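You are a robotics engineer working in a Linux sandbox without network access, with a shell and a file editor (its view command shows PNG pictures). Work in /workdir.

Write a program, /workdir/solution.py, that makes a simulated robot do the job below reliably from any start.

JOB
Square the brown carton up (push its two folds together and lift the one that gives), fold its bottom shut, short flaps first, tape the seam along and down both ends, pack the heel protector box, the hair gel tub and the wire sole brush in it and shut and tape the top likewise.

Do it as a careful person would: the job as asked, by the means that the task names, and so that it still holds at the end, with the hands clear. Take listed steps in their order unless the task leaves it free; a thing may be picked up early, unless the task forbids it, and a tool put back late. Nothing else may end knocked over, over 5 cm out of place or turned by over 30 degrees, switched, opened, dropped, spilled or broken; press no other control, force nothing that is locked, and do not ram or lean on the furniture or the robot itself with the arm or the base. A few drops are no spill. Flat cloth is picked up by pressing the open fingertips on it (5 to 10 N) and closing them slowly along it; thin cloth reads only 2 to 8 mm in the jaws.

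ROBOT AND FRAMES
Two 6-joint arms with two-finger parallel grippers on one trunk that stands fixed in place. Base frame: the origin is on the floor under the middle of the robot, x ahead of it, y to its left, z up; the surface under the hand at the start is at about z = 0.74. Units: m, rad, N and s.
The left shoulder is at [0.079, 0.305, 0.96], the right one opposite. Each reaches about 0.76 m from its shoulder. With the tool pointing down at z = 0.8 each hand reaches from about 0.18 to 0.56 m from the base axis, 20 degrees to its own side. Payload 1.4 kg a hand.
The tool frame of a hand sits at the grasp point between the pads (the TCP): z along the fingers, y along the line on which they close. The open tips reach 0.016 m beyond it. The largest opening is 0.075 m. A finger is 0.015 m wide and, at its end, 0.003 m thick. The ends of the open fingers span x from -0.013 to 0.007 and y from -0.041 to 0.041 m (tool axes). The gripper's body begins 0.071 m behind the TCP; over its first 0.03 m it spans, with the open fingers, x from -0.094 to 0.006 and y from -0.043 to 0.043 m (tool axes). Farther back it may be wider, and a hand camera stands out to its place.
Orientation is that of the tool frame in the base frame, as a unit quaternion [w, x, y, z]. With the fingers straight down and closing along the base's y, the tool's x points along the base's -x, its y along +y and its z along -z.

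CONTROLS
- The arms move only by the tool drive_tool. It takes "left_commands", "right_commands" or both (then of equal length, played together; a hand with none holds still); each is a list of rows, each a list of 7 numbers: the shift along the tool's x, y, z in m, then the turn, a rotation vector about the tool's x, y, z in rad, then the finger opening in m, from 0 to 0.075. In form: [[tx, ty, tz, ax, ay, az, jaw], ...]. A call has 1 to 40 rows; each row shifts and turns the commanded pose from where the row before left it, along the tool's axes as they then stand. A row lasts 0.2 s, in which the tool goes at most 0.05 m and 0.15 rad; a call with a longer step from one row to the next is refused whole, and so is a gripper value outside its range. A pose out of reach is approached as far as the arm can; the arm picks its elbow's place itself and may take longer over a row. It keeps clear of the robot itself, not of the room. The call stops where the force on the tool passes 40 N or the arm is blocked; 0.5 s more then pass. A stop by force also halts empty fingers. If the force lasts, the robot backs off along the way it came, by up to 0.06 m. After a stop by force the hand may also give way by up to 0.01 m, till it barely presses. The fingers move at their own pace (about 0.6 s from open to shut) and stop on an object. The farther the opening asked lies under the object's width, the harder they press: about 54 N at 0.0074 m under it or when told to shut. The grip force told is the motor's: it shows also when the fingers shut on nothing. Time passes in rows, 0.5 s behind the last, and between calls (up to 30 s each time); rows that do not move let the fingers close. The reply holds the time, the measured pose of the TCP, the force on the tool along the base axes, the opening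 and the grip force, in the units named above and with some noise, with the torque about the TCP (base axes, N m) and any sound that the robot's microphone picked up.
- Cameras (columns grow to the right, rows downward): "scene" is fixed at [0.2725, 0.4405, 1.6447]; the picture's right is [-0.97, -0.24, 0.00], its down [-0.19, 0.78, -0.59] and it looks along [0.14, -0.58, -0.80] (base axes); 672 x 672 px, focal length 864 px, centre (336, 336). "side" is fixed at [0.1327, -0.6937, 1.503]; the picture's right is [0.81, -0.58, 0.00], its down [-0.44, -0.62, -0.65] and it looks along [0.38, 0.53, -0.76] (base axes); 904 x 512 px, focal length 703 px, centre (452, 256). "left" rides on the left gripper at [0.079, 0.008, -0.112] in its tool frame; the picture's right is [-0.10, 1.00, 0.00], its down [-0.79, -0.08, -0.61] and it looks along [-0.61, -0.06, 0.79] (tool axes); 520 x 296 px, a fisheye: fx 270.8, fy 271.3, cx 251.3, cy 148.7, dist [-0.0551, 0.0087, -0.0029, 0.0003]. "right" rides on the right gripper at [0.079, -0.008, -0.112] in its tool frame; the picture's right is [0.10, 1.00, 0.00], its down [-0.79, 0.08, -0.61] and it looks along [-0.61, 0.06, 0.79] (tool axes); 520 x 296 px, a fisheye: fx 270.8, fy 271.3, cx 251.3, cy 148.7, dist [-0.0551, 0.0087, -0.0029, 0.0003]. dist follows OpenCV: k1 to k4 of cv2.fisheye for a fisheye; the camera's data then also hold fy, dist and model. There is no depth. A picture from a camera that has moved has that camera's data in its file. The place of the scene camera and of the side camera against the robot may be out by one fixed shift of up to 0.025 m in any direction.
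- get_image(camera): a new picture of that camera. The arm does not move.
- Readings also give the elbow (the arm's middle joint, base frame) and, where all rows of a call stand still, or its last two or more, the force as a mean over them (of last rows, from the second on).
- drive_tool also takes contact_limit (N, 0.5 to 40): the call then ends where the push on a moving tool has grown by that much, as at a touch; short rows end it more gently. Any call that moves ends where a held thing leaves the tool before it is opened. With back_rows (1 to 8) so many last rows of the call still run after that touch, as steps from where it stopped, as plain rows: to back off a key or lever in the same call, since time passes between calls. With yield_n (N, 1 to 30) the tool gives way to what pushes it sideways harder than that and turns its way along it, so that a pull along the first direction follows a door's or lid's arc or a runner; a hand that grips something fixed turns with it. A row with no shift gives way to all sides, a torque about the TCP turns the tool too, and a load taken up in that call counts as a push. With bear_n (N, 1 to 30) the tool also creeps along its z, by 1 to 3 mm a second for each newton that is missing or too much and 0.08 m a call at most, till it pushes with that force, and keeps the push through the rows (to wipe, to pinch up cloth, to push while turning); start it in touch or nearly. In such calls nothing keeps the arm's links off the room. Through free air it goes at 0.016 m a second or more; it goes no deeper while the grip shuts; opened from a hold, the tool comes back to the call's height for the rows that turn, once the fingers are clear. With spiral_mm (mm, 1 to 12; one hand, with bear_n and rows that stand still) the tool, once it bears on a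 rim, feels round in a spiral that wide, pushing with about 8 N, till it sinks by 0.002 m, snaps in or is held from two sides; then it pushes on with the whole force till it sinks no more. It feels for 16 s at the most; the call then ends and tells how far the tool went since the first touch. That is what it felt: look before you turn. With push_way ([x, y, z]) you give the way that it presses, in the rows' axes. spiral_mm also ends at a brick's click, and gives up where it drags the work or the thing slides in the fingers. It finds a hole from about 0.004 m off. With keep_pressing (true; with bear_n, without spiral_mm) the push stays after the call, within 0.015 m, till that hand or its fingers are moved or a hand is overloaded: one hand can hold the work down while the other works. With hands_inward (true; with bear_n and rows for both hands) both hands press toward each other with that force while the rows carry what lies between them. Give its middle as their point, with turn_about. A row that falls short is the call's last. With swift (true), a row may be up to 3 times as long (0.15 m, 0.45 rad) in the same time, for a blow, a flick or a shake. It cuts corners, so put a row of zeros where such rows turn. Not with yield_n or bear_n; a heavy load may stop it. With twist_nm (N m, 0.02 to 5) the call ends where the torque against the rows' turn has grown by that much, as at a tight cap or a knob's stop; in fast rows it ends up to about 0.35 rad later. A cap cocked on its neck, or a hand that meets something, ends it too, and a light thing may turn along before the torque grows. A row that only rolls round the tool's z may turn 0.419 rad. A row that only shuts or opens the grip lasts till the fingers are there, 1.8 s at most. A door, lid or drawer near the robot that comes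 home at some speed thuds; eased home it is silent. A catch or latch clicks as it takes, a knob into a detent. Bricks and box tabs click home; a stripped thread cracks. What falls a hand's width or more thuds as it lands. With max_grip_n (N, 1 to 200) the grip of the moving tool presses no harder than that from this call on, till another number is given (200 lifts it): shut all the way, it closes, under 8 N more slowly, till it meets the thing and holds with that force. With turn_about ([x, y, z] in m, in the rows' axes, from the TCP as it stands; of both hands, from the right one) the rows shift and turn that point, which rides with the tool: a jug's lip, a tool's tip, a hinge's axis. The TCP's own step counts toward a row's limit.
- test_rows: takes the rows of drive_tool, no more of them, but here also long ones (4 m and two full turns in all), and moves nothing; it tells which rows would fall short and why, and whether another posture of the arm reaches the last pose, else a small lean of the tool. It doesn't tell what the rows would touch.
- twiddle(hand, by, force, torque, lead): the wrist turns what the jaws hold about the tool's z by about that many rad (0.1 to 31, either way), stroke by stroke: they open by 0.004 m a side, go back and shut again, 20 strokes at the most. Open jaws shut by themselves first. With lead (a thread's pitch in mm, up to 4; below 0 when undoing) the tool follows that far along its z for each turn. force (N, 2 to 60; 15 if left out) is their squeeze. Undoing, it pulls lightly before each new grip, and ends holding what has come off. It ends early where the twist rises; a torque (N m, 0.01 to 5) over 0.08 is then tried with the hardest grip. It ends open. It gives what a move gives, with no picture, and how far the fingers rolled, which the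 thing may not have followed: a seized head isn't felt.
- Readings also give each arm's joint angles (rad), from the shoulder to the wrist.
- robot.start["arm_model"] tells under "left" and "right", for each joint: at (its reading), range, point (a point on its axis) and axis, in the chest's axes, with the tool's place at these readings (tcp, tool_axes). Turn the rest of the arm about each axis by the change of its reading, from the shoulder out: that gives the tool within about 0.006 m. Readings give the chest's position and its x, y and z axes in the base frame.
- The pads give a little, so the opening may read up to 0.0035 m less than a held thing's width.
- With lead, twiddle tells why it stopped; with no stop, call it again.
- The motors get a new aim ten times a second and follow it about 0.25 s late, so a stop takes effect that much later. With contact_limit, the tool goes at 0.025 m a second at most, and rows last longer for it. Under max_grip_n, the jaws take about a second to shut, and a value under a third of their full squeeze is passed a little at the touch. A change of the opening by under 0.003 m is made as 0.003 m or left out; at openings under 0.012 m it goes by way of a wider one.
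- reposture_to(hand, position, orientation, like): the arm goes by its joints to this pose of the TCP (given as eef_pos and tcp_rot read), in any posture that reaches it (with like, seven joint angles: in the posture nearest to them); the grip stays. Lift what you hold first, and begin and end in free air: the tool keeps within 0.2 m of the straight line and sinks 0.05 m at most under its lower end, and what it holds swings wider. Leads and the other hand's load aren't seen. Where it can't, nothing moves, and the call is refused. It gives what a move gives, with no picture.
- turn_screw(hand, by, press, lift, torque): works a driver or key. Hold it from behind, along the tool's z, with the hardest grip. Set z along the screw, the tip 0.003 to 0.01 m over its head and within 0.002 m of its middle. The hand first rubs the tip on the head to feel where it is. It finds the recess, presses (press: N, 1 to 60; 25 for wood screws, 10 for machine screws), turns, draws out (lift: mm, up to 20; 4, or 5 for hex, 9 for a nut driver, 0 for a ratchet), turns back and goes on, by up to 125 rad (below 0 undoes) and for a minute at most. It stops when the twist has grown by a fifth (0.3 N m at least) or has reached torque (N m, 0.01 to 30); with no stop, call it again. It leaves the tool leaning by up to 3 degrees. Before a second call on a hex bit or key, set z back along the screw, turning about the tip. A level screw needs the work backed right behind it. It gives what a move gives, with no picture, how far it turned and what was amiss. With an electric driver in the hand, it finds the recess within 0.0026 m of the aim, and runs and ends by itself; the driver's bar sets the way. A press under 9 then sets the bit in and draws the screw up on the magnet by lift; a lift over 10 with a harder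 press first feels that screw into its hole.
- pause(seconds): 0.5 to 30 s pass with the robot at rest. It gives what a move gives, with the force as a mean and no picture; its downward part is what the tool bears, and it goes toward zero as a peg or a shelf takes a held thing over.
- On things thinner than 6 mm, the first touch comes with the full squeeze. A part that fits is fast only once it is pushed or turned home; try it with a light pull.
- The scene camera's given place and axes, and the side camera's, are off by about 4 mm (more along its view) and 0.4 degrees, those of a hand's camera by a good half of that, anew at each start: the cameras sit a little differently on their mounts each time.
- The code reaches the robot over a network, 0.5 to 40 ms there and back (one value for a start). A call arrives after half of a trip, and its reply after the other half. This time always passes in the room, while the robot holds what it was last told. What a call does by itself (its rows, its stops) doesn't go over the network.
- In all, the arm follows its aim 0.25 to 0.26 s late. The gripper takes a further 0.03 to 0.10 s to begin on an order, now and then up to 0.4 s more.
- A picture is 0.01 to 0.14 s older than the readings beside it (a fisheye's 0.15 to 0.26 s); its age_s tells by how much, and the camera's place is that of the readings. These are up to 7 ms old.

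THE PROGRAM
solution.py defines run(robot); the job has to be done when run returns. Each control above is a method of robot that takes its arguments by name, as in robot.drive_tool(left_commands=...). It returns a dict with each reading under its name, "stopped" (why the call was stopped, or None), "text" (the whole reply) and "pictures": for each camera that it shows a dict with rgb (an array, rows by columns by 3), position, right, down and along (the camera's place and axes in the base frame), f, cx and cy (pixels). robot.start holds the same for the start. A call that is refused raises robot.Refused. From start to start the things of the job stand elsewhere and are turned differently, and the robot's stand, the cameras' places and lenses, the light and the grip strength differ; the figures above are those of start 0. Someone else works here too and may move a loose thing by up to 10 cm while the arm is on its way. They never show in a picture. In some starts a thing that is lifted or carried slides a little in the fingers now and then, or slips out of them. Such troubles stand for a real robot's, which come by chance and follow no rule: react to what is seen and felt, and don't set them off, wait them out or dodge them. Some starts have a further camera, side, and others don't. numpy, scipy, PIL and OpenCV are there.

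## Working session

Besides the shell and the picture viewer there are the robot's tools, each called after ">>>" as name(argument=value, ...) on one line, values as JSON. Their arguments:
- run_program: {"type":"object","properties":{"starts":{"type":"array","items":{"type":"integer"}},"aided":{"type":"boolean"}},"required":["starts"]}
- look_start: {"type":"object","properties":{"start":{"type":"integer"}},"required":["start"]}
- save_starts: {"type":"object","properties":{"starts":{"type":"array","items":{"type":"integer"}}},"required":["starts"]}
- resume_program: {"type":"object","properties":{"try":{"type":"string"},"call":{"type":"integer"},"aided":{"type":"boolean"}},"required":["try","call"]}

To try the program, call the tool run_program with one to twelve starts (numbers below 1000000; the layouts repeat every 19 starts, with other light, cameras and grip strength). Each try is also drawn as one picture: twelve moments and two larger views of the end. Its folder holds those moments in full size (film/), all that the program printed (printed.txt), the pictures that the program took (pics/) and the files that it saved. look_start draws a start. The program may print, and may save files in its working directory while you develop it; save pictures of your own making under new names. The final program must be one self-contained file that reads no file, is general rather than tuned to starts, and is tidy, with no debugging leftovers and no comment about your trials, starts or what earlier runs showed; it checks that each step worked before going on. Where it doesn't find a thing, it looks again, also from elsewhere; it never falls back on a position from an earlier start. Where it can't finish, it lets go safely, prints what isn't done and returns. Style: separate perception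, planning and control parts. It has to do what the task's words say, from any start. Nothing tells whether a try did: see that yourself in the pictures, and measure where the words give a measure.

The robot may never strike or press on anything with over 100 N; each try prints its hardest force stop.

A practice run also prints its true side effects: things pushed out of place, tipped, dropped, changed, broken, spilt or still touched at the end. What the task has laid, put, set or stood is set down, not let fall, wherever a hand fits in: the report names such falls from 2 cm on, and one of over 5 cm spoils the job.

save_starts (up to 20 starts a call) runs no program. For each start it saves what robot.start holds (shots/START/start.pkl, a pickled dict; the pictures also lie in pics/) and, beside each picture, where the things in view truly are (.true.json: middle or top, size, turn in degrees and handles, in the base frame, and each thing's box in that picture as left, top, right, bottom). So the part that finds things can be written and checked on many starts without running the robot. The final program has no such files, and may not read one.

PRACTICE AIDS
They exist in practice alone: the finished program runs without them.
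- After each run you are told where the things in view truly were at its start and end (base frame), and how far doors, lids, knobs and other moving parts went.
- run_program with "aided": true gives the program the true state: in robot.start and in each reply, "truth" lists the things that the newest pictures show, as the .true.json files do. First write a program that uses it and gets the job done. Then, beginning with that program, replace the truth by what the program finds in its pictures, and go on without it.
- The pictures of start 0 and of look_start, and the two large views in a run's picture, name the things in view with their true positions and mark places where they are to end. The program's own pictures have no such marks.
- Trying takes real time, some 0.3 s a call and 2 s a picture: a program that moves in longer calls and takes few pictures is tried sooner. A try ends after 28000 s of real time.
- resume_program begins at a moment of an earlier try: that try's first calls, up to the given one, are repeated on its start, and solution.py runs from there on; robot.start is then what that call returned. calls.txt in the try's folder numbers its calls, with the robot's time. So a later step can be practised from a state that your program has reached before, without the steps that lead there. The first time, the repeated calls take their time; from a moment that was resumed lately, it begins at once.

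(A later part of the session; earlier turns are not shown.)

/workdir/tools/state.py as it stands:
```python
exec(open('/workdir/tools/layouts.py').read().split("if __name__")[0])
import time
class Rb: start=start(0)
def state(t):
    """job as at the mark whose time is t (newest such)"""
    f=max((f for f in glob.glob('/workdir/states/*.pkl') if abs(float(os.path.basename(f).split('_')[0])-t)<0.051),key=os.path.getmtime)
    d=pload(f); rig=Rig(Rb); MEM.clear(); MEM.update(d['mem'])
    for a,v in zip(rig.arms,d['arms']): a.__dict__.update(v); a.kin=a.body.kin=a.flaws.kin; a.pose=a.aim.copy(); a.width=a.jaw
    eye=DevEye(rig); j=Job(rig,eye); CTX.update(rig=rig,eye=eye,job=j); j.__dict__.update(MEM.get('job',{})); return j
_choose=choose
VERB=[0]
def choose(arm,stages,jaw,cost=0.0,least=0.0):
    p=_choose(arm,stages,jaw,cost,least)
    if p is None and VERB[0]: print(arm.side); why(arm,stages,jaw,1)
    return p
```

```bash
cd /workdir && ls src tools exp && wc -l src/* && cat tools/final.py && cat src/e0_run.txt
```

```text
exp:
all.py
c1.py
c2.py
c3.py
cal.py
clasp_old.py
close.py
ctx13
ctx15
e1.py
e2.py
e3.py
f1.py
f2.py
f3.py
f4.py
g1.py
g2.py
gun.py
h1.py
j1.py
j2.py
j3.py
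k1.py
lying.py
old_b9_ctx10.py
old_b9_ctx12.py
old_b9_ctx8.py
old_b9_ctx9.py
old_d_ctx10.py
old_d_ctx12.py
old_d_ctx8.py
old_d_ctx9.py
p1.py
p2.py
q1.py
r.py
s1.py
s2.py
t1.py
t2.py
t3.py
tp.py
tpA.py
tpB.py

src:
a_geom.py
b0_camera.py
b1_things.py
b2_sight.py
b3_belief.py
b4_eye.py
b8_space.py
b9_plans.py
c_control.py
d0_hands.py
d1_steps.py
dbg.py
e0_run.txt

tools:
brief.sh
crop.py
dry.py
ed.py
final.py
flaps.py
flaps2.py
jumps.py
layouts.py
lib.py
looks.py
mk.sh
overview.py
places.py
refind.py
replay.py
seg.py
sheet.py
state.py
sup.py
tapelog.py
   193 src/a_geom.py
    80 src/b0_camera.py
   272 src/b1_things.py
   131 src/b2_sight.py
   229 src/b3_belief.py
   245 src/b4_eye.py
   157 src/b8_space.py
   645 src/b9_plans.py
   235 src/c_control.py
   218 src/d0_hands.py
   518 src/d1_steps.py
   246 src/dbg.py
     8 src/e0_run.txt
  3177 total
"""builds the dev-free program: final.py [out]"""
import glob,re,sys,py_compile
s=''.join(open(f).read() for f in sorted(glob.glob('/workdir/src/[a-d]*_*.py')))+open('/workdir/src/e0_run.txt').read()
out=[]
for l in s.split('\n'):
    t=l.strip()
    if re.match(r'(if look: )?(DBG2?|SHOW|MARK|GOOD|WHERE|PASSED|ROLLER)\(',t) or t.startswith(('arm.note =','places[-1].rating')) or 'SKIP()' in t: continue
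    out.append(l)
f=sys.argv[1] if len(sys.argv)>1 else '/workdir/solution.py'
open(f,'w').write('\n'.join(out)); py_compile.compile(f,doraise=True)
print(f,len(out),'lines; longest',max(map(len,out)))


def run(robot):
    try:
        left_over = Job(rig := Rig(robot), Eye(rig)).do()
    except robot.Refused as refusal:
        left_over = ["the rest of the job, for the robot refused a call: %s" % refusal]
    print("Not done: " + "; ".join(left_over) if left_over else "The job is done.")
```

```bash
cd /workdir && cat src/d1_steps.py
```

```text
# =============================================================================
# The job, step by step
# =============================================================================

# Where both arms can do the work: x, y and yaw.
TIPPING_PLACE, LYING_PLACE = (0.46, -0.22, -70 * DEG), (0.45, -0.27, -100 * DEG)
GAUGES = (0.005, 0.008, 0.003)  # openings of the hand that lifts the fold, as they are tried
TAPE_TINT = 0.25  # tape is at least so much deeper in colour than the card
# Where the hand can take the gun as it must for taping, and where it can lay a flipped gun down well inside the table.
GUN_PLACE, RIGHTING_PLACE = pose((0.39, -0.655, Gun.level), rot(Z * 24 * DEG)), pose((0.41, -0.58, Gun.level), rot(Z * 32 * DEG))


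def first_plan(plans, excuse):
    """The first of some tuples that ends with a path."""
    plan = next((plan for plan in plans if plan[-1]), None)
    if plan is None:
        raise OutOfReach(excuse)
    return plan


class Job(Hands):
    def __init__(self, rig, eye):
        super().__init__(rig, eye)
        self.surveyed, self.torn, self.squeezes, self.sealed, self.places, self.stowed = False, False, 0, 0, {}, set()

    @property
    def place(self):
        """Where the open end of the carton is worked on."""
        if self.sealed not in self.places:
            self.change_place()
        return self.places[self.sealed][-1]

    def change_place(self):
        tried, blocks = self.places.setdefault(self.sealed, []), self.eye.blocks(but=[good.name for good in GOODS if self.sealed])
        tried.append(shutting_place(self.left, self.right, self.sealed, blocks, tried))
        DBG('place', I(tried[-1] * (1000, 1000, 1 / DEG)))

    def survey(self):
        """Find all things. Each hand looks at the carton first, which shows how its wrist truly stands."""
        eye = self.eye
        self.park()
        eye.look((), ["carton"])
        for arm, name, beside in ((self.left, TUB.name, LOOKOUTS[1]), (self.right, "gun", LOOKOUTS[2])):
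            for target, guess in (("carton", LOOKOUTS[0]), (name, beside)):
                self.view(arm, eye.frame(target)[:3, 3] if eye.knows(target) else vec(*guess, TABLE), eye.NAMES)
        for name in eye.NAMES:
            if name != "board" and not eye.knows(name):
                self.find(name)
        self.surveyed = True

    # ----- squaring the carton up

    def slide(self, place):
        """Drag the lying carton nearer to where a place shows it."""
        rig, blocks = self.rig, self.eye.blocks()
        goal, _ = first_plan(((goal, plan_slide(*rig.arms, self.carton, goal, blocks))
                              for goal in slides_toward(self.carton, place)), "the hands cannot drag the carton on")
        paths = self.reach("carton", lambda: plan_slide(*rig.arms, self.carton, goal, self.eye.blocks()), SHUT, SHUT)
        DBG('slide to', cs(goal))
        rig.follow(part(paths, 1, 3), speed=0.06)
        self.eye.expect(goal)
        rig.follow(part(paths, 3, 6), speed=0.08)
        rig.creep(part(paths, 6, 7), most=8)
        for arm in rig.arms:
            arm.trim = np.zeros(6)
        rig.follow(part(paths, 7), speed=0.08)
        self.inspect(goal, self.right)
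        SHOW('slid')

    def squeeze(self, gauge):
        """Push the two folds together, lift the one that gives, and bend the sleeve over till it stays square."""
        left, right, rig = self.left, self.right, self.rig
        paths = self.reach("carton", lambda: plan_squeeze(left, right, self.carton, self.eye.blocks(), gauge), SHUT, gauge)
        sheet, u = self.carton, self.carton.frame[:3, 0]
        for i in range(1, 11):
            rig.follow(part(paths, i, i + 1), speed=0.06)
        if math.dist(apply(left.pose, TIP), apply(right.pose, TIP)) > math.dist(apply(left.aim, TIP), apply(right.aim, TIP)) + 0.012:
            rig.follow({arm: [arm.pose, path[0]] for arm, path in paths.items()}, speed=0.06)
            self.squeezes += 1
            raise Trouble("no fold gives")
        self.eye.expect(Carton.lying(*sheet.foot, 5 * DEG))
        for i in range(11, 15):
            rig.follow(part(paths, i, i + 1), speed=0.06)
        rig.move(right, paths[right][15])
        rig.move(left, left.aim, shifted(paths[left][0][0], Z * 0.03 - u * 0.06), speed=0.1)
        for stage in paths[right][16:-2]:
            rig.move(right, stage, speed=0.06)
        rig.grip(right, 0.02)  # the fold may have caught between the fingers
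        rig.move(right, *paths[right][-2:], speed=0.08)
        self.inspect(self.carton, right)
        SHOW('squared')

    def square_up(self):
        arms, blocks = self.rig.arms, self.eye.blocks()
        place = squaring_place(*arms, self.carton, blocks)
        if self.carton.flat and (amiss(self.carton.frame, place.frame) > 0.04 or not plan_squeeze(*arms, self.carton, blocks, 0.005)):
            self.slide(place)
        else:
            self.squeeze(GAUGES[self.squeezes % len(GAUGES)])

    # ----- moving the carton

    def carry(self, x, y, yaw):
        """Take the carton by a long flap and stand it at a place or near to that, or else push it to where that can be done."""
        rig, blocks = self.rig, self.eye.blocks()
        if not self.carton.upright:
            self.eye.expect(self.carton.on_near_wall())
        goals = [self.carton.standing(x + ahead, y + aside, yaw + turn * DEG)
                 for turn in (0, -12, 12, -25) for ahead, aside in ((0, 0), (0.03, 0), (0, -0.03))]
        arm, goal = next(((arm, goal) for goal in goals for arm in rig.arms
                          if plan_carry(arm, self.carton, goal.frame, blocks, self.waiting(arm))), (None, None))
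        if arm is None:
            if self.carton.upright:
                return self.nudge(goals[0])
            return (self.slide if self.carton.taped else self.nudge)(Carton.lying(*LYING_PLACE))
        DBG('carry', arm.side, cs(goal), arm.note)
        self.park(rig.other(arm))
        path = self.reach("carton", lambda: {arm: plan_carry(arm, self.carton, goal.frame, blocks, self.waiting(arm))}, PINCH_JAW)[arm]
        rig.move(arm, *path[1:3], speed=0.06)
        self.pinch(arm)
        rig.move(arm, path[3], speed=0.08, spin=0.4)
        self.eye.expect(goal)
        rig.settle(arm, 1)
        rig.move(arm, *path[4:-2], speed=0.1, spin=0.5)
        rig.settle(arm)
        rig.move(arm, path[-2], speed=0.05)
        rig.grip(arm, 0.03)
        rig.move(arm, path[-1], speed=0.08)
        self.inspect(goal, arm)
        SHOW('carried')

    def nudge(self, goal):
        """Push the carton nearer to where a goal shows it."""
        rig, blocks = self.rig, self.eye.blocks()
        arm, push, _ = first_plan(((arm, push, plan_nudge(arm, self.carton, *push, blocks, self.waiting(arm)))
                                   for push in pushes_toward(self.carton, goal.frame) for arm in rig.arms), "no hand can push the carton on")
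        DBG('nudge', arm.side, push, cs(pushed(self.carton, *push)))
        self.park(rig.other(arm))
        path = self.reach("carton", lambda: {arm: plan_nudge(arm, self.carton, *push, blocks, self.waiting(arm))}, SHUT)[arm]
        rig.move(arm, *path[1:], speed=0.05)
        self.inspect(pushed(self.carton, *push), arm)
        SHOW('nudged')

    def in_place(self, step):
        """Do a step at the open end of the standing carton, or else bring the carton to where that can be done."""
        if not self.carton.upright:
            return self.carry(*self.place)
        self.eye.expect(self.carton.facing(self.place[2]))
        try:
            step()
        except OutOfReach as trouble:
            WHERE(trouble)
            self.let_go()
            if amiss(self.carton.frame, self.carton.standing(*self.place).frame) < 0.012:
                print("The carton has to stand elsewhere:", trouble)
                self.change_place()
            if self.carton.flaps[1].max() < 25 * DEG:
                self.carry(*self.place)
            else:
                self.nudge(self.carton.standing(*self.place))

    def tip_over(self):
        """Lay the carton, which stands with its taped end up, on its far side, or else push it to where that can be done."""
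        rig, blocks = self.rig, self.eye.blocks()
        goals = [self.carton.moved(Carton.lying(x, y, yaw * DEG).flipped().frame)
                 for yaw in (-100, -90) for x in (0.44, 0.42) for y in (-0.22, -0.26)]
        goal = next((goal for goal in goals if plan_clasp(*rig.arms, self.carton, goal.frame, blocks)), None)
        if goal is None:
            return self.nudge(self.carton.standing(*TIPPING_PLACE))
        DBG('clasp', cs(goal), self.left.note, self.right.note)
        paths = self.reach("carton", lambda: plan_clasp(*rig.arms, self.carton, goal.frame, blocks), OPEN, OPEN)
        rig.follow(part(paths, 1, 3), speed=0.08)
        for i in range(3, 13):
            rig.follow(part(paths, i, i + 1), speed=0.06, spin=0.4)
        self.eye.expect(goal)
        rig.follow(part(paths, 13), speed=0.06)
        self.inspect(goal, self.right)
        SHOW('tipped')

    def turn_over(self):
        taped_end_first = self.carton if 1 in self.carton.taped else self.carton.flipped()
        if taped_end_first.frame[2, 2] > 0.7:
            self.eye.expect(taped_end_first.facing(TIPPING_PLACE[2]))
            return self.tip_over()
        self.eye.expect(taped_end_first.flipped())
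        if not self.carton.upright:
            self.carry(*self.place)

    # ----- the flaps

    def work_in(self, arm, path, steady):
        """Fold a short flap along a path while the other hand keeps to its stage.

        Where the flap's corner jams on a long flap the hand eases off, and the sleeve then slips square.
        """
        rig = self.rig
        for before, stage in zip(path, path[1:]):
            way = unit(stage[0][:3, 3] - before[0][:3, 3])
            for _ in range(5):
                stopped = rig.creep({arm: [stage], rig.other(arm): [steady]}, most=13, tries=3, near=0.009)
                if not stopped and arm.lag @ way < 0.013:
                    break
                SHOW('jam')
                arm.trim = np.zeros(6)
                rig.move(arm, shifted(arm.aim, -arm.lag - unit(arm.lag + 1e-6 * Z) * 0.006), speed=0.08)
            else:
                raise Trouble("a short flap jams")

    def brace(self):
        """Bring the sleeve to its place with both hands and leave it square in the right one. Returns the rest of that hand's path."""
        left, right, rig, goal = self.left, self.right, self.rig, self.carton.standing(*self.place)
        paths = self.reach("carton", lambda: plan_roomy_brace(left, right, self.carton, goal.frame, self.eye.blocks()), PINCH_JAW, 0.03)
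        rig.follow(part(paths, 1, 3), speed=0.06)
        self.pinch(left, right)
        SHOW('both')
        rig.follow(part(paths, 3, 4), speed=0.06, spin=0.4)
        rig.creep(part(paths, 4, 5), most=5, near=0.003, tries=2)
        SHOW('sheared')
        rig.creep(part(paths, 5, 6), most=5, near=0.003, tries=2)
        SHOW('square')
        rig.follow(part(paths, 6, 9), speed=0.06, spin=0.4)
        SHOW('turned')
        rig.grip(left, PINCH_JAW)
        left.trim = np.zeros(6)
        rig.move(left, paths[left][9], speed=0.1)
        self.glance(goal.sheared(goal.frame, 3 * DEG).folded({RIGHT: BRACING}))
        SHOW('braced')
        return paths[right][8:]

    def crease_left_flap(self):
        """Bend the left flap so far over that it stays down, while the right hand keeps the sleeve square."""
        left, right, rig = self.left, self.right, self.rig
        brace = self.brace()
        crease = plan_crease(left, self.carton, LEFT, self.eye.blocks(), *(right.claim([stage], 0.004) for stage in brace[:2]))
        self.approach({left: crease}, CREASE_JAW)
        rig.move(left, crease[1], speed=0.1)
        self.work_in(left, crease[1:8], brace[0])
        right.trim = np.zeros(6)
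        rig.move(right, brace[1], speed=0.08, spin=0.5)
        rig.creep({left: crease[8:10]}, most=12, near=0.008)
        rig.grip(left, 0.023)
        SHOW('pinched %.4f' % left.width)
        rig.grip(left, 0.052)
        left.trim = np.zeros(6)
        rig.move(left, crease[10], speed=0.15)
        rig.move(right, brace[2], speed=0.08, spin=0.5)
        rig.grip(right, 0.03)
        rig.move(right, brace[3], speed=0.08)
        self.inspect(self.carton.folded({LEFT: 85 * DEG, RIGHT: 15 * DEG}), left)
        SHOW('creased')

    def take_long_flap(self, side):
        left, rig = self.left, self.rig
        self.park(self.right)
        roll = self.reach("carton", lambda: {left: plan_roll(left, self.carton, side, self.eye.blocks())}, 0.036)[left]
        rig.move(left, roll[1], speed=0.08)
        self.pinch(left)
        rig.move(left, roll[2], spin=0.5)
        return roll

    def roll_long_flap(self, side, roll):
        left, rig = self.left, self.rig
        left.trim = np.zeros(6)
        self.eye.expect(self.carton.folded({side: SPRUNG}))
        rig.move(left, *roll[3:8], roll[7], roll[7], *roll[8:10], speed=0.1, spin=0.5)
        rig.grip(left, 0.016)
        rig.move(left, roll[10], speed=0.08)

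    def fold_right_flap(self):
        """Fold the right flap in and keep it down with the near flap."""
        left, right, rig = self.left, self.right, self.rig
        roll = self.take_long_flap(NEAR)
        self.glance(self.carton.folded({NEAR: 0}))
        tuck = plan_tuck(right, self.carton, self.eye.blocks(), left.claim(), left.claim(roll[3:], 0.016))
        self.approach({right: tuck}, SHUT)
        rig.move(right, tuck[1], speed=0.1)
        self.work_in(right, tuck[1:9], roll[2])
        self.eye.expect(self.carton.folded({RIGHT: 85 * DEG}))
        self.roll_long_flap(NEAR, roll)
        right.trim = np.zeros(6)
        rig.move(right, tuck[-1], speed=0.12)
        self.inspect(self.carton, left)
        SHOW('trapped')

    def fold_long_flap(self, side):
        self.roll_long_flap(side, self.take_long_flap(side))
        self.inspect(self.carton, self.left)
        SHOW('rolled')

    def shut(self):
        """Do what is next at the open end of the standing carton."""
        for name in filter(self.eye.packed, [good.name for good in GOODS]):
            self.eye.forget(name)
        if 1 in self.carton.taped and self.tape_is_on() and not self.torn:
            self.sealed += 1
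            return
        angles = self.carton.flaps[1] / DEG
        if angles[LEFT] < 70 and angles[NEAR] < 20:
            self.crease_left_flap()
        elif angles[RIGHT] < 70:
            self.fold_right_flap()
        elif min(angles[NEAR], angles[FAR]) < 29:
            self.fold_long_flap(NEAR if angles[NEAR] < 29 else FAR)
        else:
            self.tape()

    # ----- the tape

    def room_for_gun(self):
        return around(self.eye.blocks(but=("gun",)), self.carton, claim=self.waiting(self.right))

    def plan_gun(self, grips, goal=None):
        frame = self.eye.frame("gun")
        return plan_transfer(self.right, grips, frame, frame if goal is None else goal, self.room_for_gun(), OPEN, 15 * np.abs(grips[:, 2, 1]))

    def gun_at(self, place):
        return self.eye.knows("gun") and self.eye.kind("gun") is Gun and amiss(self.eye.frame("gun"), place) < 0.04

    def move_gun(self, goal):
        if not self.eye.knows("gun") or self.eye.lost("gun"):
            self.find("gun")
        if self.eye.kind("gun") is FlippedGun:
            return self.right_gun()
        self.put(self.right, self.take(self.right, Gun, lambda: self.plan_gun(Gun.CARRYING, goal))[3:])

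    def right_gun(self):
        """Lay the flipped gun on its side plate again."""
        right, rig = self.right, self.rig

        def plan(goal):
            return plan_righting(right, self.eye.frame("gun"), goal, self.room_for_gun())

        goal, _ = first_plan(((goal, plan(goal)) for goal in (self.homes["gun"], RIGHTING_PLACE)), "the hand cannot turn the gun over")
        path = self.take(right, FlippedGun, partial(plan, goal))
        rig.move(right, *path[3:-4], speed=0.08)
        rig.grip(right, SHUT, max_grip_n=FULL_GRIP)
        self.loads[right] = Load(Gun, hanging_hold(right.pose, self.loads[right].hold), path[-4:-1])
        self.bear(right)
        self.approach({right: path[-1:]}, None)
        rig.move(right, path[-2], speed=0.06)
        rig.grip(right, SHUT, max_grip_n=FlippedGun.squeeze)
        self.put(right)
        self.find("gun")

    def clamp(self):
        """Hold both long flaps down with the left hand."""
        left, rig = self.left, self.rig
        path = self.reach("carton", lambda: {left: plan_clamp(left, self.carton, self.eye.blocks())}, OPEN)[left]
        for stage, (_, jaw) in zip(path[1:], CLAMPING[1:]):
            rig.creep({left: [stage]}, most=22, jaws={left: [OPEN if 1 in self.carton.taped else jaw]}, near=0.004, tries=2, strain=LIGHT_STRAIN)
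        firmly = (path[-1][0], -Z * 4)
        rig.move(left, firmly, firmly, firmly, path[-1], strain=LIGHT_STRAIN)
        self.glance(self.carton.folded(dict.fromkeys(range(4), 90 * DEG)))
        SHOW('clamp')
        if not self.carton.shut:
            raise Trouble("the long flaps are not held down")

    def draw_gun(self, moments):
        """Lead the roller through some moments, and correct the hold by where the last of them was felt."""
        right, load = self.right, self.bear(self.right)
        right.point = apply(load.hold, Gun.ROLLER)
        for stage in plan_taping(self.carton, load.hold, moments):
            self.rig.creep({right: [stage]}, most=10, tries=2, speed=0.05)
        if right.push.any():
            way = unit(right.push)
            short = way * (way @ (apply(right.aim, right.point) - apply(right.pose, right.point)))
            DBG('felt', I(short, 1000))
            load.hold = inverse(right.pose) @ shifted(right.pose @ load.hold, short)

    def cut_tape(self):
        """Tip the gun till its blade is heard to cut."""
        right, load = self.right, self.bear(self.right)
        right.point = apply(load.hold, Gun.ROLLER)
        for stage in plan_taping(self.carton, load.hold, CUTTING):
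            if self.rig.sounds[-1:] != ["snap"]:
                self.rig.creep({right: [stage]}, tries=1, speed=0.05)
        if self.rig.sounds[-1:] != ["snap"]:
            raise Trouble("the tape is not cut")

    def tape(self):
        """Run the gun up one end, along the seam and down the other end. The left hand holds the carton at both ends."""
        left, right, rig = self.left, self.right, self.rig
        if not self.eye.knows("gun") or self.eye.lost("gun") or self.eye.kind("gun") is not Gun or not self.plan_gun(Gun.TAPING):
            return self.move_gun(GUN_PLACE)
        if not can_tape(right, self.carton, inverse(Gun.TAPING[0])) or not plan_clamp(left, self.carton, self.eye.blocks()):
            raise OutOfReach("the carton cannot be taped where it stands")
        self.take(right, Gun, lambda: self.plan_gun(Gun.TAPING))
        self.clamp()
        self.approach({right: plan_taping(self.carton, self.bear(right).hold, STICKING)}, None)
        self.bear(right, look=True)
        self.torn = True
        self.draw_gun(STICKING)
        rig.sounds = []
        self.draw_gun(UP_AND_ON)
        left.trim, u = np.zeros(6), self.carton.frame[:3, 0]
        rig.move(left, shifted(left.pose, Z * 0.03 - u * 0.03), shifted(left.pose, Z * 0.06 - u * 0.1), speed=0.1)
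        self.park(left)
        self.draw_gun(ALONG)
        self.glance(self.carton.with_tape())
        self.draw_gun(OVER)
        claim = right.claim(plan_taping(self.carton, self.loads[right].hold, OVER[-1:] + DOWN + CUTTING[:-1]), Gun.girth)
        steady = self.approach({left: plan_steady(left, self.carton, self.eye.blocks(), claim)}, SHUT)[left]
        rig.creep({left: steady[1:]}, tries=2)
        self.draw_gun(DOWN[:-1])
        self.torn = "snap" in rig.sounds
        self.draw_gun(DOWN[-1:])
        self.cut_tape()
        right.trim = left.trim = np.zeros(6)
        rig.move(right, shifted(right.aim, -u * 0.03), speed=0.06)
        rig.move(left, steady[0], speed=0.1)
        self.park(left)
        self.put(right)
        SHOW('taped')

    def tape_is_on(self):
        """Whether the tape is seen to lie along the seam and down both ends."""
        self.inspect(self.carton, self.right)
        tints = [self.eye.tint(frame) for frame in self.carton.way_of_tape()]
        if any(tint < TAPE_TINT for tint in tints[:3] if tint is not None):
            DBG('tints', tints)
            self.inspect(self.carton.without_tape(), self.left)
            return False
        for leg, arm in zip((-2, -1), self.rig.arms):
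            frame = self.carton.way_of_tape()[leg]
            if (tints[leg] or 0) < TAPE_TINT:
                self.view(arm, frame[:3, 3], wall=frame[:3, 2])
                tints[leg] = self.eye.tint(self.carton.way_of_tape()[leg])
        DBG('tints', [t and round(float(t), 2) for t in tints])
        return all(tint >= TAPE_TINT for tint in tints if tint is not None)

    # ----- the goods

    def packed(self, name):
        return self.eye.packed(name) and (name in self.stowed or self.eye.seen(name))

    def plan_fetch(self, good):
        space = around(self.eye.blocks(but=(good.name, "board")), self.carton, claim=self.waiting(self.right), floors=[self.eye.board])
        return plan_fetch(self.right, good, self.eye.frame(good.name), space)

    def relay(self, good):
        """Put a good down where the right hand can take it as it has to."""
        eye = self.eye

        def plan(giver):
            return plan_relay(giver, self.right, good, eye.frame(good.name), eye.board, eye.blocks(but=(good.name, "board")), self.carton)

        arm, _ = first_plan(((arm, plan(arm)) for arm in self.rig.arms), "no hand can take the " + good.name)
        self.put(arm, self.take(arm, good, partial(plan, arm))[3:])
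        DBG('relayed', good.name, I(eye.frame(good.name)[:3, 3], 1000))

    def find_good(self, name):
        """Look for a good on the table and, if it is nowhere there, for a glimpse of it in the carton."""
        try:
            self.find(name)
        except Trouble:
            self.view(self.right, self.carton.frame[:3, 3])
            if not self.eye.glimpse(name):
                raise
            self.stowed.add(name)

    def stow(self, good):
        """Lower the good in the right hand to its slot in the carton, till it is borne."""
        right, rig = self.right, self.rig
        stow = self.reach("carton", lambda: {right: plan_stow(right, self.carton, good)}, None)[right]
        self.bear(right, look=True)
        rig.creep({right: stow[1:4]}, most=6, tries=2, near=0.003)
        for stage in stow[4:]:
            rig.move(right, stage, speed=0.05)
            if right.lag[2] < -0.007 or "leant" in rig.reply["text"]:
                rig.move(right, shifted(right.aim, -Z * min(0, right.lag[2] + 0.002)))
                break
        DBG('release', I(apply(inverse(self.carton.frame), apply(right.pose, TIP)), 1000), I(right.lag, 1000))
        self.release(right, right.width + 0.014)
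        self.stowed.add(good.name)
        rig.move(right, *stow[3::-1], speed=0.08)
        right.trim = np.zeros(6)

    def pack(self, name):
        if not self.eye.knows(name) or self.eye.lost(name) or self.eye.packed(name):
            return self.find_good(name)
        good = self.eye.kind(name)
        if not plan_stow(self.right, self.carton, good):
            raise OutOfReach("the hand does not get into the carton")
        if not self.plan_fetch(good):
            return self.relay(good)
        self.take(self.right, good, lambda: self.plan_fetch(good))
        self.stow(good)
        self.inspect(self.carton, self.right)
        GOOD(good)

    # ----- the whole

    def tasks(self):
        """Each part of the job: its words, the test of whether it is done, the step that brings it on, and how often at most."""
        yield "finding the things", lambda: self.surveyed, self.survey, 2
        yield "laying the tape gun ready", partial(self.gun_at, GUN_PLACE), partial(self.move_gun, GUN_PLACE), 4
        yield "squaring the carton up", lambda: abs(self.carton.skew) < 25 * DEG, self.square_up, 12
        yield "shutting and taping the bottom", lambda: self.sealed == 1, partial(self.in_place, self.shut), 16
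        yield "turning the carton over", lambda: -1 in self.carton.taped and self.carton.frame[2, 2] > 0.7, self.turn_over, 12
        for good in GOODS:
            yield "packing the " + good.name, partial(self.packed, good.name), partial(self.in_place, partial(self.pack, good.name)), 10
        yield "shutting and taping the top", lambda: self.sealed == 2, partial(self.in_place, self.shut), 16
        yield "putting the tape gun back", lambda: self.gun_at(self.homes["gun"]), lambda: self.move_gun(self.homes["gun"]), 3

    def do(self):
        """Work through the job and leave the hands clear. Returns the words of the parts that are not done."""
        left_over = list(self.tasks())
        del left_over[:SKIP()]
        while left_over and self.achieve(*left_over[0][1:]):
            print("Done:", left_over.pop(0)[0])
            PASSED()
        try:
            self.let_go()
        except Trouble as trouble:
            print("The hands could not be parked:", trouble)
        return [task[0] for task in left_over]
```

```bash
cd /workdir && cat src/d0_hands.py src/c_control.py
```

```text
# =============================================================================
# Control: what all steps are made of
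# =============================================================================

# Each hand waits clear of the other one's work, with its camera toward the carton.
PARKS = {"left": pose((0.33, 0.3, 1.04), hand(-0.9, 0.6)), "right": pose((0.28, -0.55, 0.99), hand(0.35, 0.75))}
LOOKOUTS = vec((0.42, -0.2), (0.44, 0.14), (0.44, -0.55), (0.6, -0.6), (0.33, -0.65), (0.58, -0.1), (0.58, 0.2), (0.33, 0.2), (0.45, 0.42))


def part(paths, first, last=None):
    return {arm: path[first:last] for arm, path in paths.items()}


class Load:
    """A thing in a hand: its frame in the hand's, and the stages by which it was taken."""

    def __init__(self, kind, hold, path):
        self.kind, self.hold, self.path = kind, hold, path


class Hands:
    """Both arms, guided by the eye."""

    def __init__(self, rig, eye):
        self.rig, self.eye = rig, eye
        self.left, self.right = rig.arms
        self.loads, self.homes = {}, {}  # what each hand holds, and where each thing was first taken from

    @property
    def carton(self):
        return self.eye.carton

    def solids(self):
        return [TABLE_TOP, *TRUNK, *self.eye.blocks(), *(self.carton.blocks() if self.carton else ())]

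    def waiting(self, arm):
        """The claim of the other arm while it waits."""
        other = self.rig.other(arm)
        return other.claim([(PARKS[other.side], NO_FORCE)], OPEN)

    # ----- looking

    def park(self, *arms):
        for arm in arms or self.rig.arms:
            if gap(arm.aim, PARKS[arm.side])[0] > 0.015:
                self.rig.travel(arm, PARKS[arm.side], self.solids(), OPEN)

    def view(self, arm, target, sought=(), wall=None):
        """Look at a point with that hand's camera from close by, once the other hand is out of the way."""
        other = self.rig.other(arm)
        self.park(other)
        path = plan_lookout(arm, target, self.solids(), other.claim(), wall)
        self.rig.travel(arm, path[0][0] if path else PARKS[arm.side], self.solids(), OPEN)
        self.eye.look(sought=sought)

    def find(self, name, arm=None):
        """Look for a thing where it should be, and then from elsewhere."""
        eye, spots = self.eye, [vec(*spot, TABLE) for spot in LOOKOUTS]
        first = eye.whereabouts(name)
        if first is not None:
            spots = [first] + sorted(spots, key=lambda spot: math.dist(spot, first))
        for spot in spots:
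            self.view(arm or (self.left if spot[1] > -0.05 else self.right), spot, [name])
            if eye.seen(name):
                return
            if eye.lost(name) and name != "carton":
                eye.forget(name)
            arm = None
        raise Trouble("the %s is not found" % name)

    def inspect(self, expected, arm):
        """See what a step has made of the carton."""
        self.eye.expect(expected)
        self.find("carton", arm)

    def glance(self, expected):
        """Look at the carton with the hands where they are."""
        self.eye.expect(expected)
        self.eye.look()

    # ----- getting to a thing

    def approach(self, paths, *jaws):
        """Bring the hands to the first stages of their paths."""
        if not paths or not all(paths.values()):
            raise OutOfReach("the hands cannot get there")
        for (arm, path), jaw in reversed(list(zip(paths.items(), jaws))):
            self.rig.travel(arm, path[0][0], self.solids(), jaw)
        for arm in paths:
            self.rig.settle(arm)
        return paths

    def reach(self, name, plan, *jaws):
        """Approach the paths that plan() gives, look from there, and plan again if the thing is not where it was."""
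        for _ in range(4):
            before, paths = self.eye.frame(name), self.approach(plan(), *jaws)
            self.eye.look([arm.side for arm in paths])
            if self.eye.lost(name):
                break
            moved = amiss(before, self.eye.frame(name))
            if moved < 0.015:
                return paths if moved < 0.004 else self.approach(plan(), *jaws)
        raise Trouble("the %s is not where it was" % name)

    def pinch(self, *arms):
        """Shut the fingers on flaps."""
        self.rig.follow({}, dict.fromkeys(arms, SHUT), max_grip_n=FULL_GRIP)
        if not all(0.0012 < arm.width < 0.006 for arm in arms):
            raise Trouble("the fingers missed a flap")

    # ----- taking and leaving

    def take(self, arm, kind, plan):
        """Grip a thing and lift it by the first three stages of the path that plan() gives; returns all of that path."""
        rig = self.rig
        self.park(rig.other(arm))
        path = self.reach(kind.name, lambda: {arm: plan()}, kind.jaw)[arm]
        if self.eye.kind(kind.name) is not kind:
            raise Trouble("the %s lies in another way" % kind.name)
        rig.move(arm, path[1], speed=0.08)
        before = self.eye.frame(kind.name)
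        self.eye.look([arm.side])
        if math.dist(before[:3, 3], self.eye.whereabouts(kind.name)) > 0.012:
            raise Trouble("the %s is not where it was" % kind.name)
        rig.settle(arm)
        rig.grip(arm, SHUT, max_grip_n=kind.squeeze)
        DBG('took', kind.name, arm.width)
        if abs(arm.width - kind.girth) > 0.008 + 0.005 * kind.fallen:
            raise Trouble("the fingers missed the " + kind.name)
        self.homes.setdefault(kind.name, self.eye.frame(kind.name))
        self.loads[arm] = Load(kind, inverse(arm.pose) @ self.eye.forget(kind.name), path[:3])
        self.bear(arm)
        rig.move(arm, path[2], speed=0.08)
        self.bear(arm)
        return path

    def bear(self, arm, look=False):
        """Make sure that a hand still has its load, if need be see how that sits, and return it."""
        load = self.loads[arm]
        hold = self.eye.see_held(load.kind, arm, load.hold) if look else None
        if arm.width < load.kind.girth / 2:
            raise Trouble("the %s has slipped out" % load.kind.name)
        if look: DBG('held', None if hold is None else (I((inverse(load.hold) @ hold)[:3, 3], 1000), I(rotvec((inverse(load.hold) @ hold)[:3, :3]) / DEG)))
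        load.hold = load.hold if hold is None else hold
        arm.carry(placed(load.hold, load.kind.balls), load.kind.weight, apply(load.hold, load.kind.heavy_at))
        return load

    def release(self, arm, jaw):
        """Open the fingers and note where the load is left."""
        load = self.loads.pop(arm)
        arm.carry()
        self.eye.set_down(load.kind, arm.pose @ load.hold)
        self.rig.grip(arm, jaw)

    def put(self, arm, path=None):
        """Set the load down by the stages of taking it somewhere, or else where it came from."""
        rig, load = self.rig, self.bear(arm)
        back, there, lifted = path or load.path
        rig.travel(arm, lifted[0], self.solids(), speed=0.18)
        self.bear(arm)
        rig.settle(arm)
        rig.move(arm, there, speed=0.06)
        arm.carry()
        rig.move(arm, (there[0], -Z * 2), speed=0.06)
        rig.move(arm, there)
        self.release(arm, load.kind.jaw)
        rig.move(arm, back, speed=0.1)
        self.eye.look([arm.side])

    def withdraw(self, arm):
        """Ease off and draw a hand out of what it was doing."""
        arm.relax()
        self.rig.move(arm, arm.pose, speed=0.1)
        if arm not in self.loads and arm.jaw < arm.width - 0.001:
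            self.rig.grip(arm, arm.width + 0.016)
        path = plan_withdrawal(arm, Obstacles(self.solids(), self.rig.other(arm).claim()))
        if path:
            self.rig.move(arm, *path, speed=0.08)

    def let_go(self):
        """Put down what the hands hold and park them."""
        self.rig.rest(1.0)
        for arm, load in list(self.loads.items()):
            if arm.width < load.kind.girth / 2:
                self.eye.drop(self.loads.pop(arm).kind.name, arm.pose[:3, 3])
                arm.carry()
        for arm in self.rig.arms:
            if gap(arm.pose, PARKS[arm.side])[0] > 0.03:
                self.withdraw(arm)
        for arm in list(self.loads):
            self.park(self.rig.other(arm))
            self.put(arm)
        self.park()

    def achieve(self, done, step, tries):
        """Repeat a step till it is seen to have worked; after a mishap, let go and find the carton first."""
        upset = False
        for tried in range(tries + 1):
            try:
                if upset:
                    self.let_go()
                    if self.carton:
                        self.inspect(self.carton, self.right)
                    SHOW('again')
                    MARK()
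                if done():
                    return True
                upset = False
                if tried < tries:
                    step()
                    MARK()
            except Trouble as trouble:
                print("A step did not work:", trouble)
                WHERE(trouble)
                upset = True
        return False


# =============================================================================
# Control
# =============================================================================

ROW_TIME, MAX_ROWS = 0.2, 40
STIFFNESS = vec(80, 80, 80, 10, 10, 10)  # N m per rad, from the shoulder to the wrist
LEVERS = vec(0.5, 0.5, 0.35, 0.25, 0.19, 0.06)  # about how far the fingertips are from each joint's axis
FINGERTIP = vec(0, 0, 0.016)
NO_FORCE = np.zeros(3)
# An arm that ends a call much farther from its command counts as blocked: in a firm push, and in a light one.
MAX_STRAIN, LIGHT_STRAIN = 0.114, 0.085


class Trouble(Exception):
    """A step that did not work."""


class OutOfReach(Trouble):
    """A step that cannot be done where the thing now is."""


class Arm:
    """One arm: its model, its last reading, its true pose by that, the pose aimed at and the pose that it was told for it."""

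    def __init__(self, side, reading, model):
        self.side = side
        self.flaws = Flaws(Kinematics(model[side], np.array(reading["chest position"])))
        self.body = Body(self.flaws.nominal)
        self.kin = self.body.kin = self.flaws.kin
        self.carry()
        self.read(reading)
        self.aim, self.told, self.adrift = self.pose, self.reading, False
        self.push = NO_FORCE  # the force that the working point of the tool is to exert
        self.trim = np.zeros(6)  # what is added to the joints against friction and unforeseen loads
        self.jaw = OPEN if self.width > OPEN - 0.003 else self.width

    def read(self, reading):
        w, x, y, z = reading[self.side + "_tcp_rot"]
        self.reading = pose(reading[self.side + "_eef_pos"], Rotation.from_quat([x, y, z, w]).as_matrix())
        self.force = np.array(reading.get(self.side + "_mean force", reading[self.side + "_ft_force"]))
        self.moment = np.array(reading[self.side + "_moment"])
        self.width = reading[self.side + "_grip_width"]
        self.q = np.array(reading[self.side + "_joint angles"])[[0, 1, 3, 4, 5, 6]]
        self.stance = self.q, self.kin.burden(self.q, self.weight_at, self.weight)
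        self.pose = self.flaws.true(self.reading, *self.stance)

    def calibrate(self, flaws):
        """Take a better guess at the arm's flaws; the arm itself stays where it is."""
        before, self.flaws, self.kin, self.body.kin = self.pose, flaws, flaws.kin, flaws.kin
        self.pose = flaws.true(self.reading, *self.stance)
        self.aim = self.pose @ inverse(before) @ self.aim

    def carry(self, cargo=np.zeros((0, 4)), weight=0.0, weight_at=np.zeros(3)):
        """Note what the hand holds: its balls, its weight and where that acts."""
        self.cargo, self.weight, self.weight_at, self.point = cargo, weight, weight_at, FINGERTIP

    def relax(self):
        """Aim at where the hand is."""
        self.aim, self.push, self.trim = self.pose, NO_FORCE, np.zeros(6)

    @property
    def lag(self):
        """From where the working point is to where it is aimed, leaving out the way in which it pushes."""
        lag = apply(self.aim, self.point) - apply(self.pose, self.point)
        return lag - self.push * (self.push @ lag) / max(self.push @ self.push, 1e-9)

    def give(self, T, push):
        """The posture at a pose, and how far its soft joints give way under the load and the push."""
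        q = self.kin.joints(T)
        torque = sum((force[..., None, :] @ self.kin.jacobian(q, apply(T, point))[..., :3, :])[..., 0, :]
                     for point, force in ((self.point, push), (self.weight_at, Z * self.weight)))
        return q, torque / STIFFNESS

    def loaded(self, T, push, strain=MAX_STRAIN):
        """The pose to tell so that the soft arm stands at T while it bears its load and pushes."""
        q, give = self.give(T, push)
        behind = (T if gap(T, self.pose)[0] < 0.04 else self.aim)[:3, 3] - self.pose[:3, 3]
        motors = q - self.flaws.sag * self.kin.burden(q, self.weight_at, self.weight)
        shares = np.arange(25, -1, -1)[:, None] / 25
        told = self.flaws.nominal.forward(motors + shares * (give + self.trim)) @ inverse(self.kin.forward(q)) @ T
        bearable = np.linalg.norm(told[:, :3, 3] - told[-1, :3, 3] + behind, axis=1) < strain
        return told[bearable.argmax() if bearable.any() else -1]

    def retrim(self, most, gain=0.8):
        """Make up for what the arm trails behind its aim, with about so many newtons at most."""
        limit = most * LEVERS / STIFFNESS
        wanted = shifted(self.aim, apply(self.pose, self.point) + self.lag - apply(self.aim, self.point))
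        self.trim = np.clip(self.trim + gain * (self.kin.joints(wanted) - self.kin.joints(self.pose)), -limit, limit)

    def margin(self, T, push=NO_FORCE):
        """How far (rad) the arm stays from its limits at a pose, and at the pose that it is told for that."""
        q, give = self.give(T, push)
        return np.minimum(self.kin.margin(T), self.kin.slack(q + give))

    def held(self, jaw=None):
        """The balls that ride on the tool: its cargo, then the hand."""
        return np.vstack([self.cargo, self.body.hand(max(self.jaw, self.width) if jaw is None else jaw)])

    def claim(self, path=None, jaw=None):
        """The room that the arm takes from the other one along a path: truly, and as the robot reckons it."""
        held, stances = self.held(jaw), [self.give(*stage) for stage in path or [(self.aim, self.push)]]
        return np.hstack([(self.body.balls(q, held), self.body.reckoned(q + give, held)) for q, give in stances])


class Rig:
    """The robot, driven by tool poses in the base frame. A stage is a pose, or a pose and a push."""

    def __init__(self, robot, model=None):
        self.robot = robot
        self.left, self.right = self.arms = [Arm(s, robot.start, model or robot.start["arm_model"]) for s in SIDES]
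        self.reply, self.sounds = robot.start, []

    def note(self, reply):
        """Take in a reply: its readings and the sounds that it tells of."""
        self.reply = reply
        self.sounds += re.findall(r"\w+", " ".join(re.findall(r"heard:(.*)", reply["text"])))
        for arm in self.arms:
            arm.read(reply)
        return reply

    def follow(self, paths, jaws=None, speed=0.15, spin=0.6, strain=MAX_STRAIN, **options):
        """Lead the arms through their lists of stages, in step. Returns why it stopped just short of the end, or None."""
        jaws, paths = jaws or {}, dict(paths)
        for a in self.arms:
            if a.adrift:
                self._take_over(a)
                paths.setdefault(a, [(a.aim, a.push)])
        arms = [a for a in self.arms if a in paths or a in jaws]
        steps = {a: [(a.aim, a.push, a.told)] for a in arms}
        stages = max([len(p) for p in paths.values()] + [1])
        for i in range(stages):
            goals, most = {}, strain if i == stages - 1 else MAX_STRAIN
            for a in arms:
                stage = paths[a][min(i, len(paths[a]) - 1)] if a in paths else (a.aim, a.push)
                aim, push = stage if isinstance(stage, tuple) else (stage, NO_FORCE)
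                goals[a] = (aim, push, a.loaded(aim, push, most) if a in paths else a.told)
            gaps = [gap(steps[a][-1][2], goals[a][2]) for a in arms]
            count = max(1, *(math.ceil(max(d / speed, r / spin) / ROW_TIME - 1e-6) for d, r in gaps))
            for a in arms:
                start, goal = steps[a][-1], goals[a]
                steps[a] += [(blend(start[0], goal[0], s), (1 - s) * start[1] + s * goal[1], blend(start[2], goal[2], s))
                             for s in np.arange(1, count + 1) / count]
        for a in arms:
            a.jaw = float(np.clip(jaws.get(a, a.jaw), SHUT, OPEN))
        for first in range(0, len(steps[arms[0]]) - 1, MAX_ROWS):
            parts = {a: steps[a][first:first + MAX_ROWS + 1] for a in arms}
            rows = {a.side + "_commands": [self._row(A[2], B[2], a.jaw) for A, B in zip(p, p[1:])]
                    for a, p in parts.items()}
            reply = self.note(self.robot.drive_tool(**rows, **options))
            stopped = reply["stopped"] or ("out of reach" if "out of reach" in reply["text"] else None)
            for a in arms:
                a.aim, a.push, a.told = steps[a][-1] if stopped else parts[a][-1]
            if stopped:
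                for a in self.arms if reply["stopped"] else arms:
                    a.trim, a.adrift = a.trim / 2, True
                if "force" in stopped or max(gap(a.pose, a.aim)[0] for a in arms) > 0.035:
                    for a in self.arms:
                        a.relax()
                    raise Trouble(stopped)
                return stopped
        return None

    def _take_over(self, arm):
        """After a stop the robot's command for the arm is not known; give it a new one where the arm stands."""
        x, y, z, w = Rotation.from_matrix(arm.reading[:3, :3]).as_quat()
        arm.told, arm.adrift = arm.reading, False
        try:
            self.note(self.robot.reposture_to(hand=arm.side, position=arm.told[:3, 3].tolist(), orientation=[w, x, y, z],
                                              like=np.insert(arm.q, 2, 0.0).tolist()))
        except self.robot.Refused as refusal:
            print("The %s arm keeps the command that it was stopped with: %s" % (arm.side, refusal))

    @staticmethod
    def _row(A, B, jaw):
        step = inverse(A) @ B
        return [float(v) for v in (*step[:3, 3], *rotvec(step[:3, :3]), jaw)]

    def move(self, arm, *path, jaw=None, **options):
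        return self.follow({arm: list(path)}, {} if jaw is None else {arm: jaw}, **options)

    def other(self, arm):
        return self.right if arm is self.left else self.left

    def travel(self, arm, goal, blocks, jaw=None, speed=0.24):
        """Take an arm through free air to a pose, round the blocks and the other arm."""
        arm.trim = np.zeros(6)
        held = arm.held(None if jaw is None else max(jaw, arm.width))
        ends, claim = arm.kin.joints(np.array([arm.aim, goal])), self.other(arm).claim()
        route = (find_route(arm.body, held, Obstacles([*blocks, background(arm.body.balls(ends, held))], claim), *ends)
                 or find_route(arm.body, held, Obstacles(blocks, claim), *ends))
        if route is None:
            raise Trouble("the %s arm has no free way" % arm.side)
        path = []
        for a, b in zip(route, route[1:]):
            count = max(1, math.ceil(np.abs(b - a).max() / 0.02))
            path += [arm.kin.forward(a + (b - a) * k / count) for k in range(1, count + 1)]
        rows = [arm.aim]
        for T, ahead in zip(path, path[1:]):
            far, turn = gap(rows[-1], ahead)
            if max(far / speed, turn / 0.7) > 0.9 * ROW_TIME:
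                rows.append(T)
        self.move(arm, *rows[1:], goal, jaw=jaw, speed=speed, spin=0.7)

    def creep(self, paths, most=10.0, jaws=None, near=0.005, tries=3, speed=0.06, **options):
        """Lead the arms through their stages, catching up at each, so that they keep to the way against resistance."""
        for i in range(max(len(p) for p in paths.values())):
            lags = dict.fromkeys(paths, np.inf)
            for _ in range(tries):
                stopped = self.follow({a: [p[min(i, len(p) - 1)]] for a, p in paths.items()},
                                      {a: j[i] for a, j in (jaws or {}).items()}, speed=speed, **options)
                if stopped:
                    return stopped
                for a in paths:
                    stuck = np.linalg.norm(a.lag) > max(0.7 * lags[a], 0.01)
                    a.retrim(most, 2.0 if stuck else 0.8)
                    lags[a] = np.linalg.norm(a.lag)
                if max(lags.values()) < near:
                    break
        return None

    def settle(self, arm, rounds=2):
        """Take out what the soft arm trails behind its aim in free air."""
        for _ in range(rounds):
            if max(np.multiply(gap(arm.pose, arm.aim), (1, 0.1))) < 0.002:
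                break
            arm.retrim(8.0)
            self.move(arm, arm.aim)

    def grip(self, arm, jaw, **options):
        return self.follow({}, {arm: jaw}, **options)

    def rest(self, seconds=0.5):
        self.note(self.robot.pause(seconds=seconds))
```

```bash
cd /workdir && (timeout 280 python3 -u tools/dry.py 0 23 61 2>&1 | tail -40 | cut -c1-200)
```

```text
0 (0 0 0) (0 0 0) [] 366 calls 621 s; cpu 25 {'d': 0.012, 'at': 'shut>tape>approach>travel', 'ball': 'right(595 -468 904 29)', 't': 524}
23 (-7 1 -5) (-2 0 -3) [relay heel][] 384 calls 650 s; cpu 25 
61 (-4 -4 2) (2 -2 0) [moved gun (70 39)][moved gun (-44 29)][relay heel][] 384 calls 651 s; cpu 25 
```

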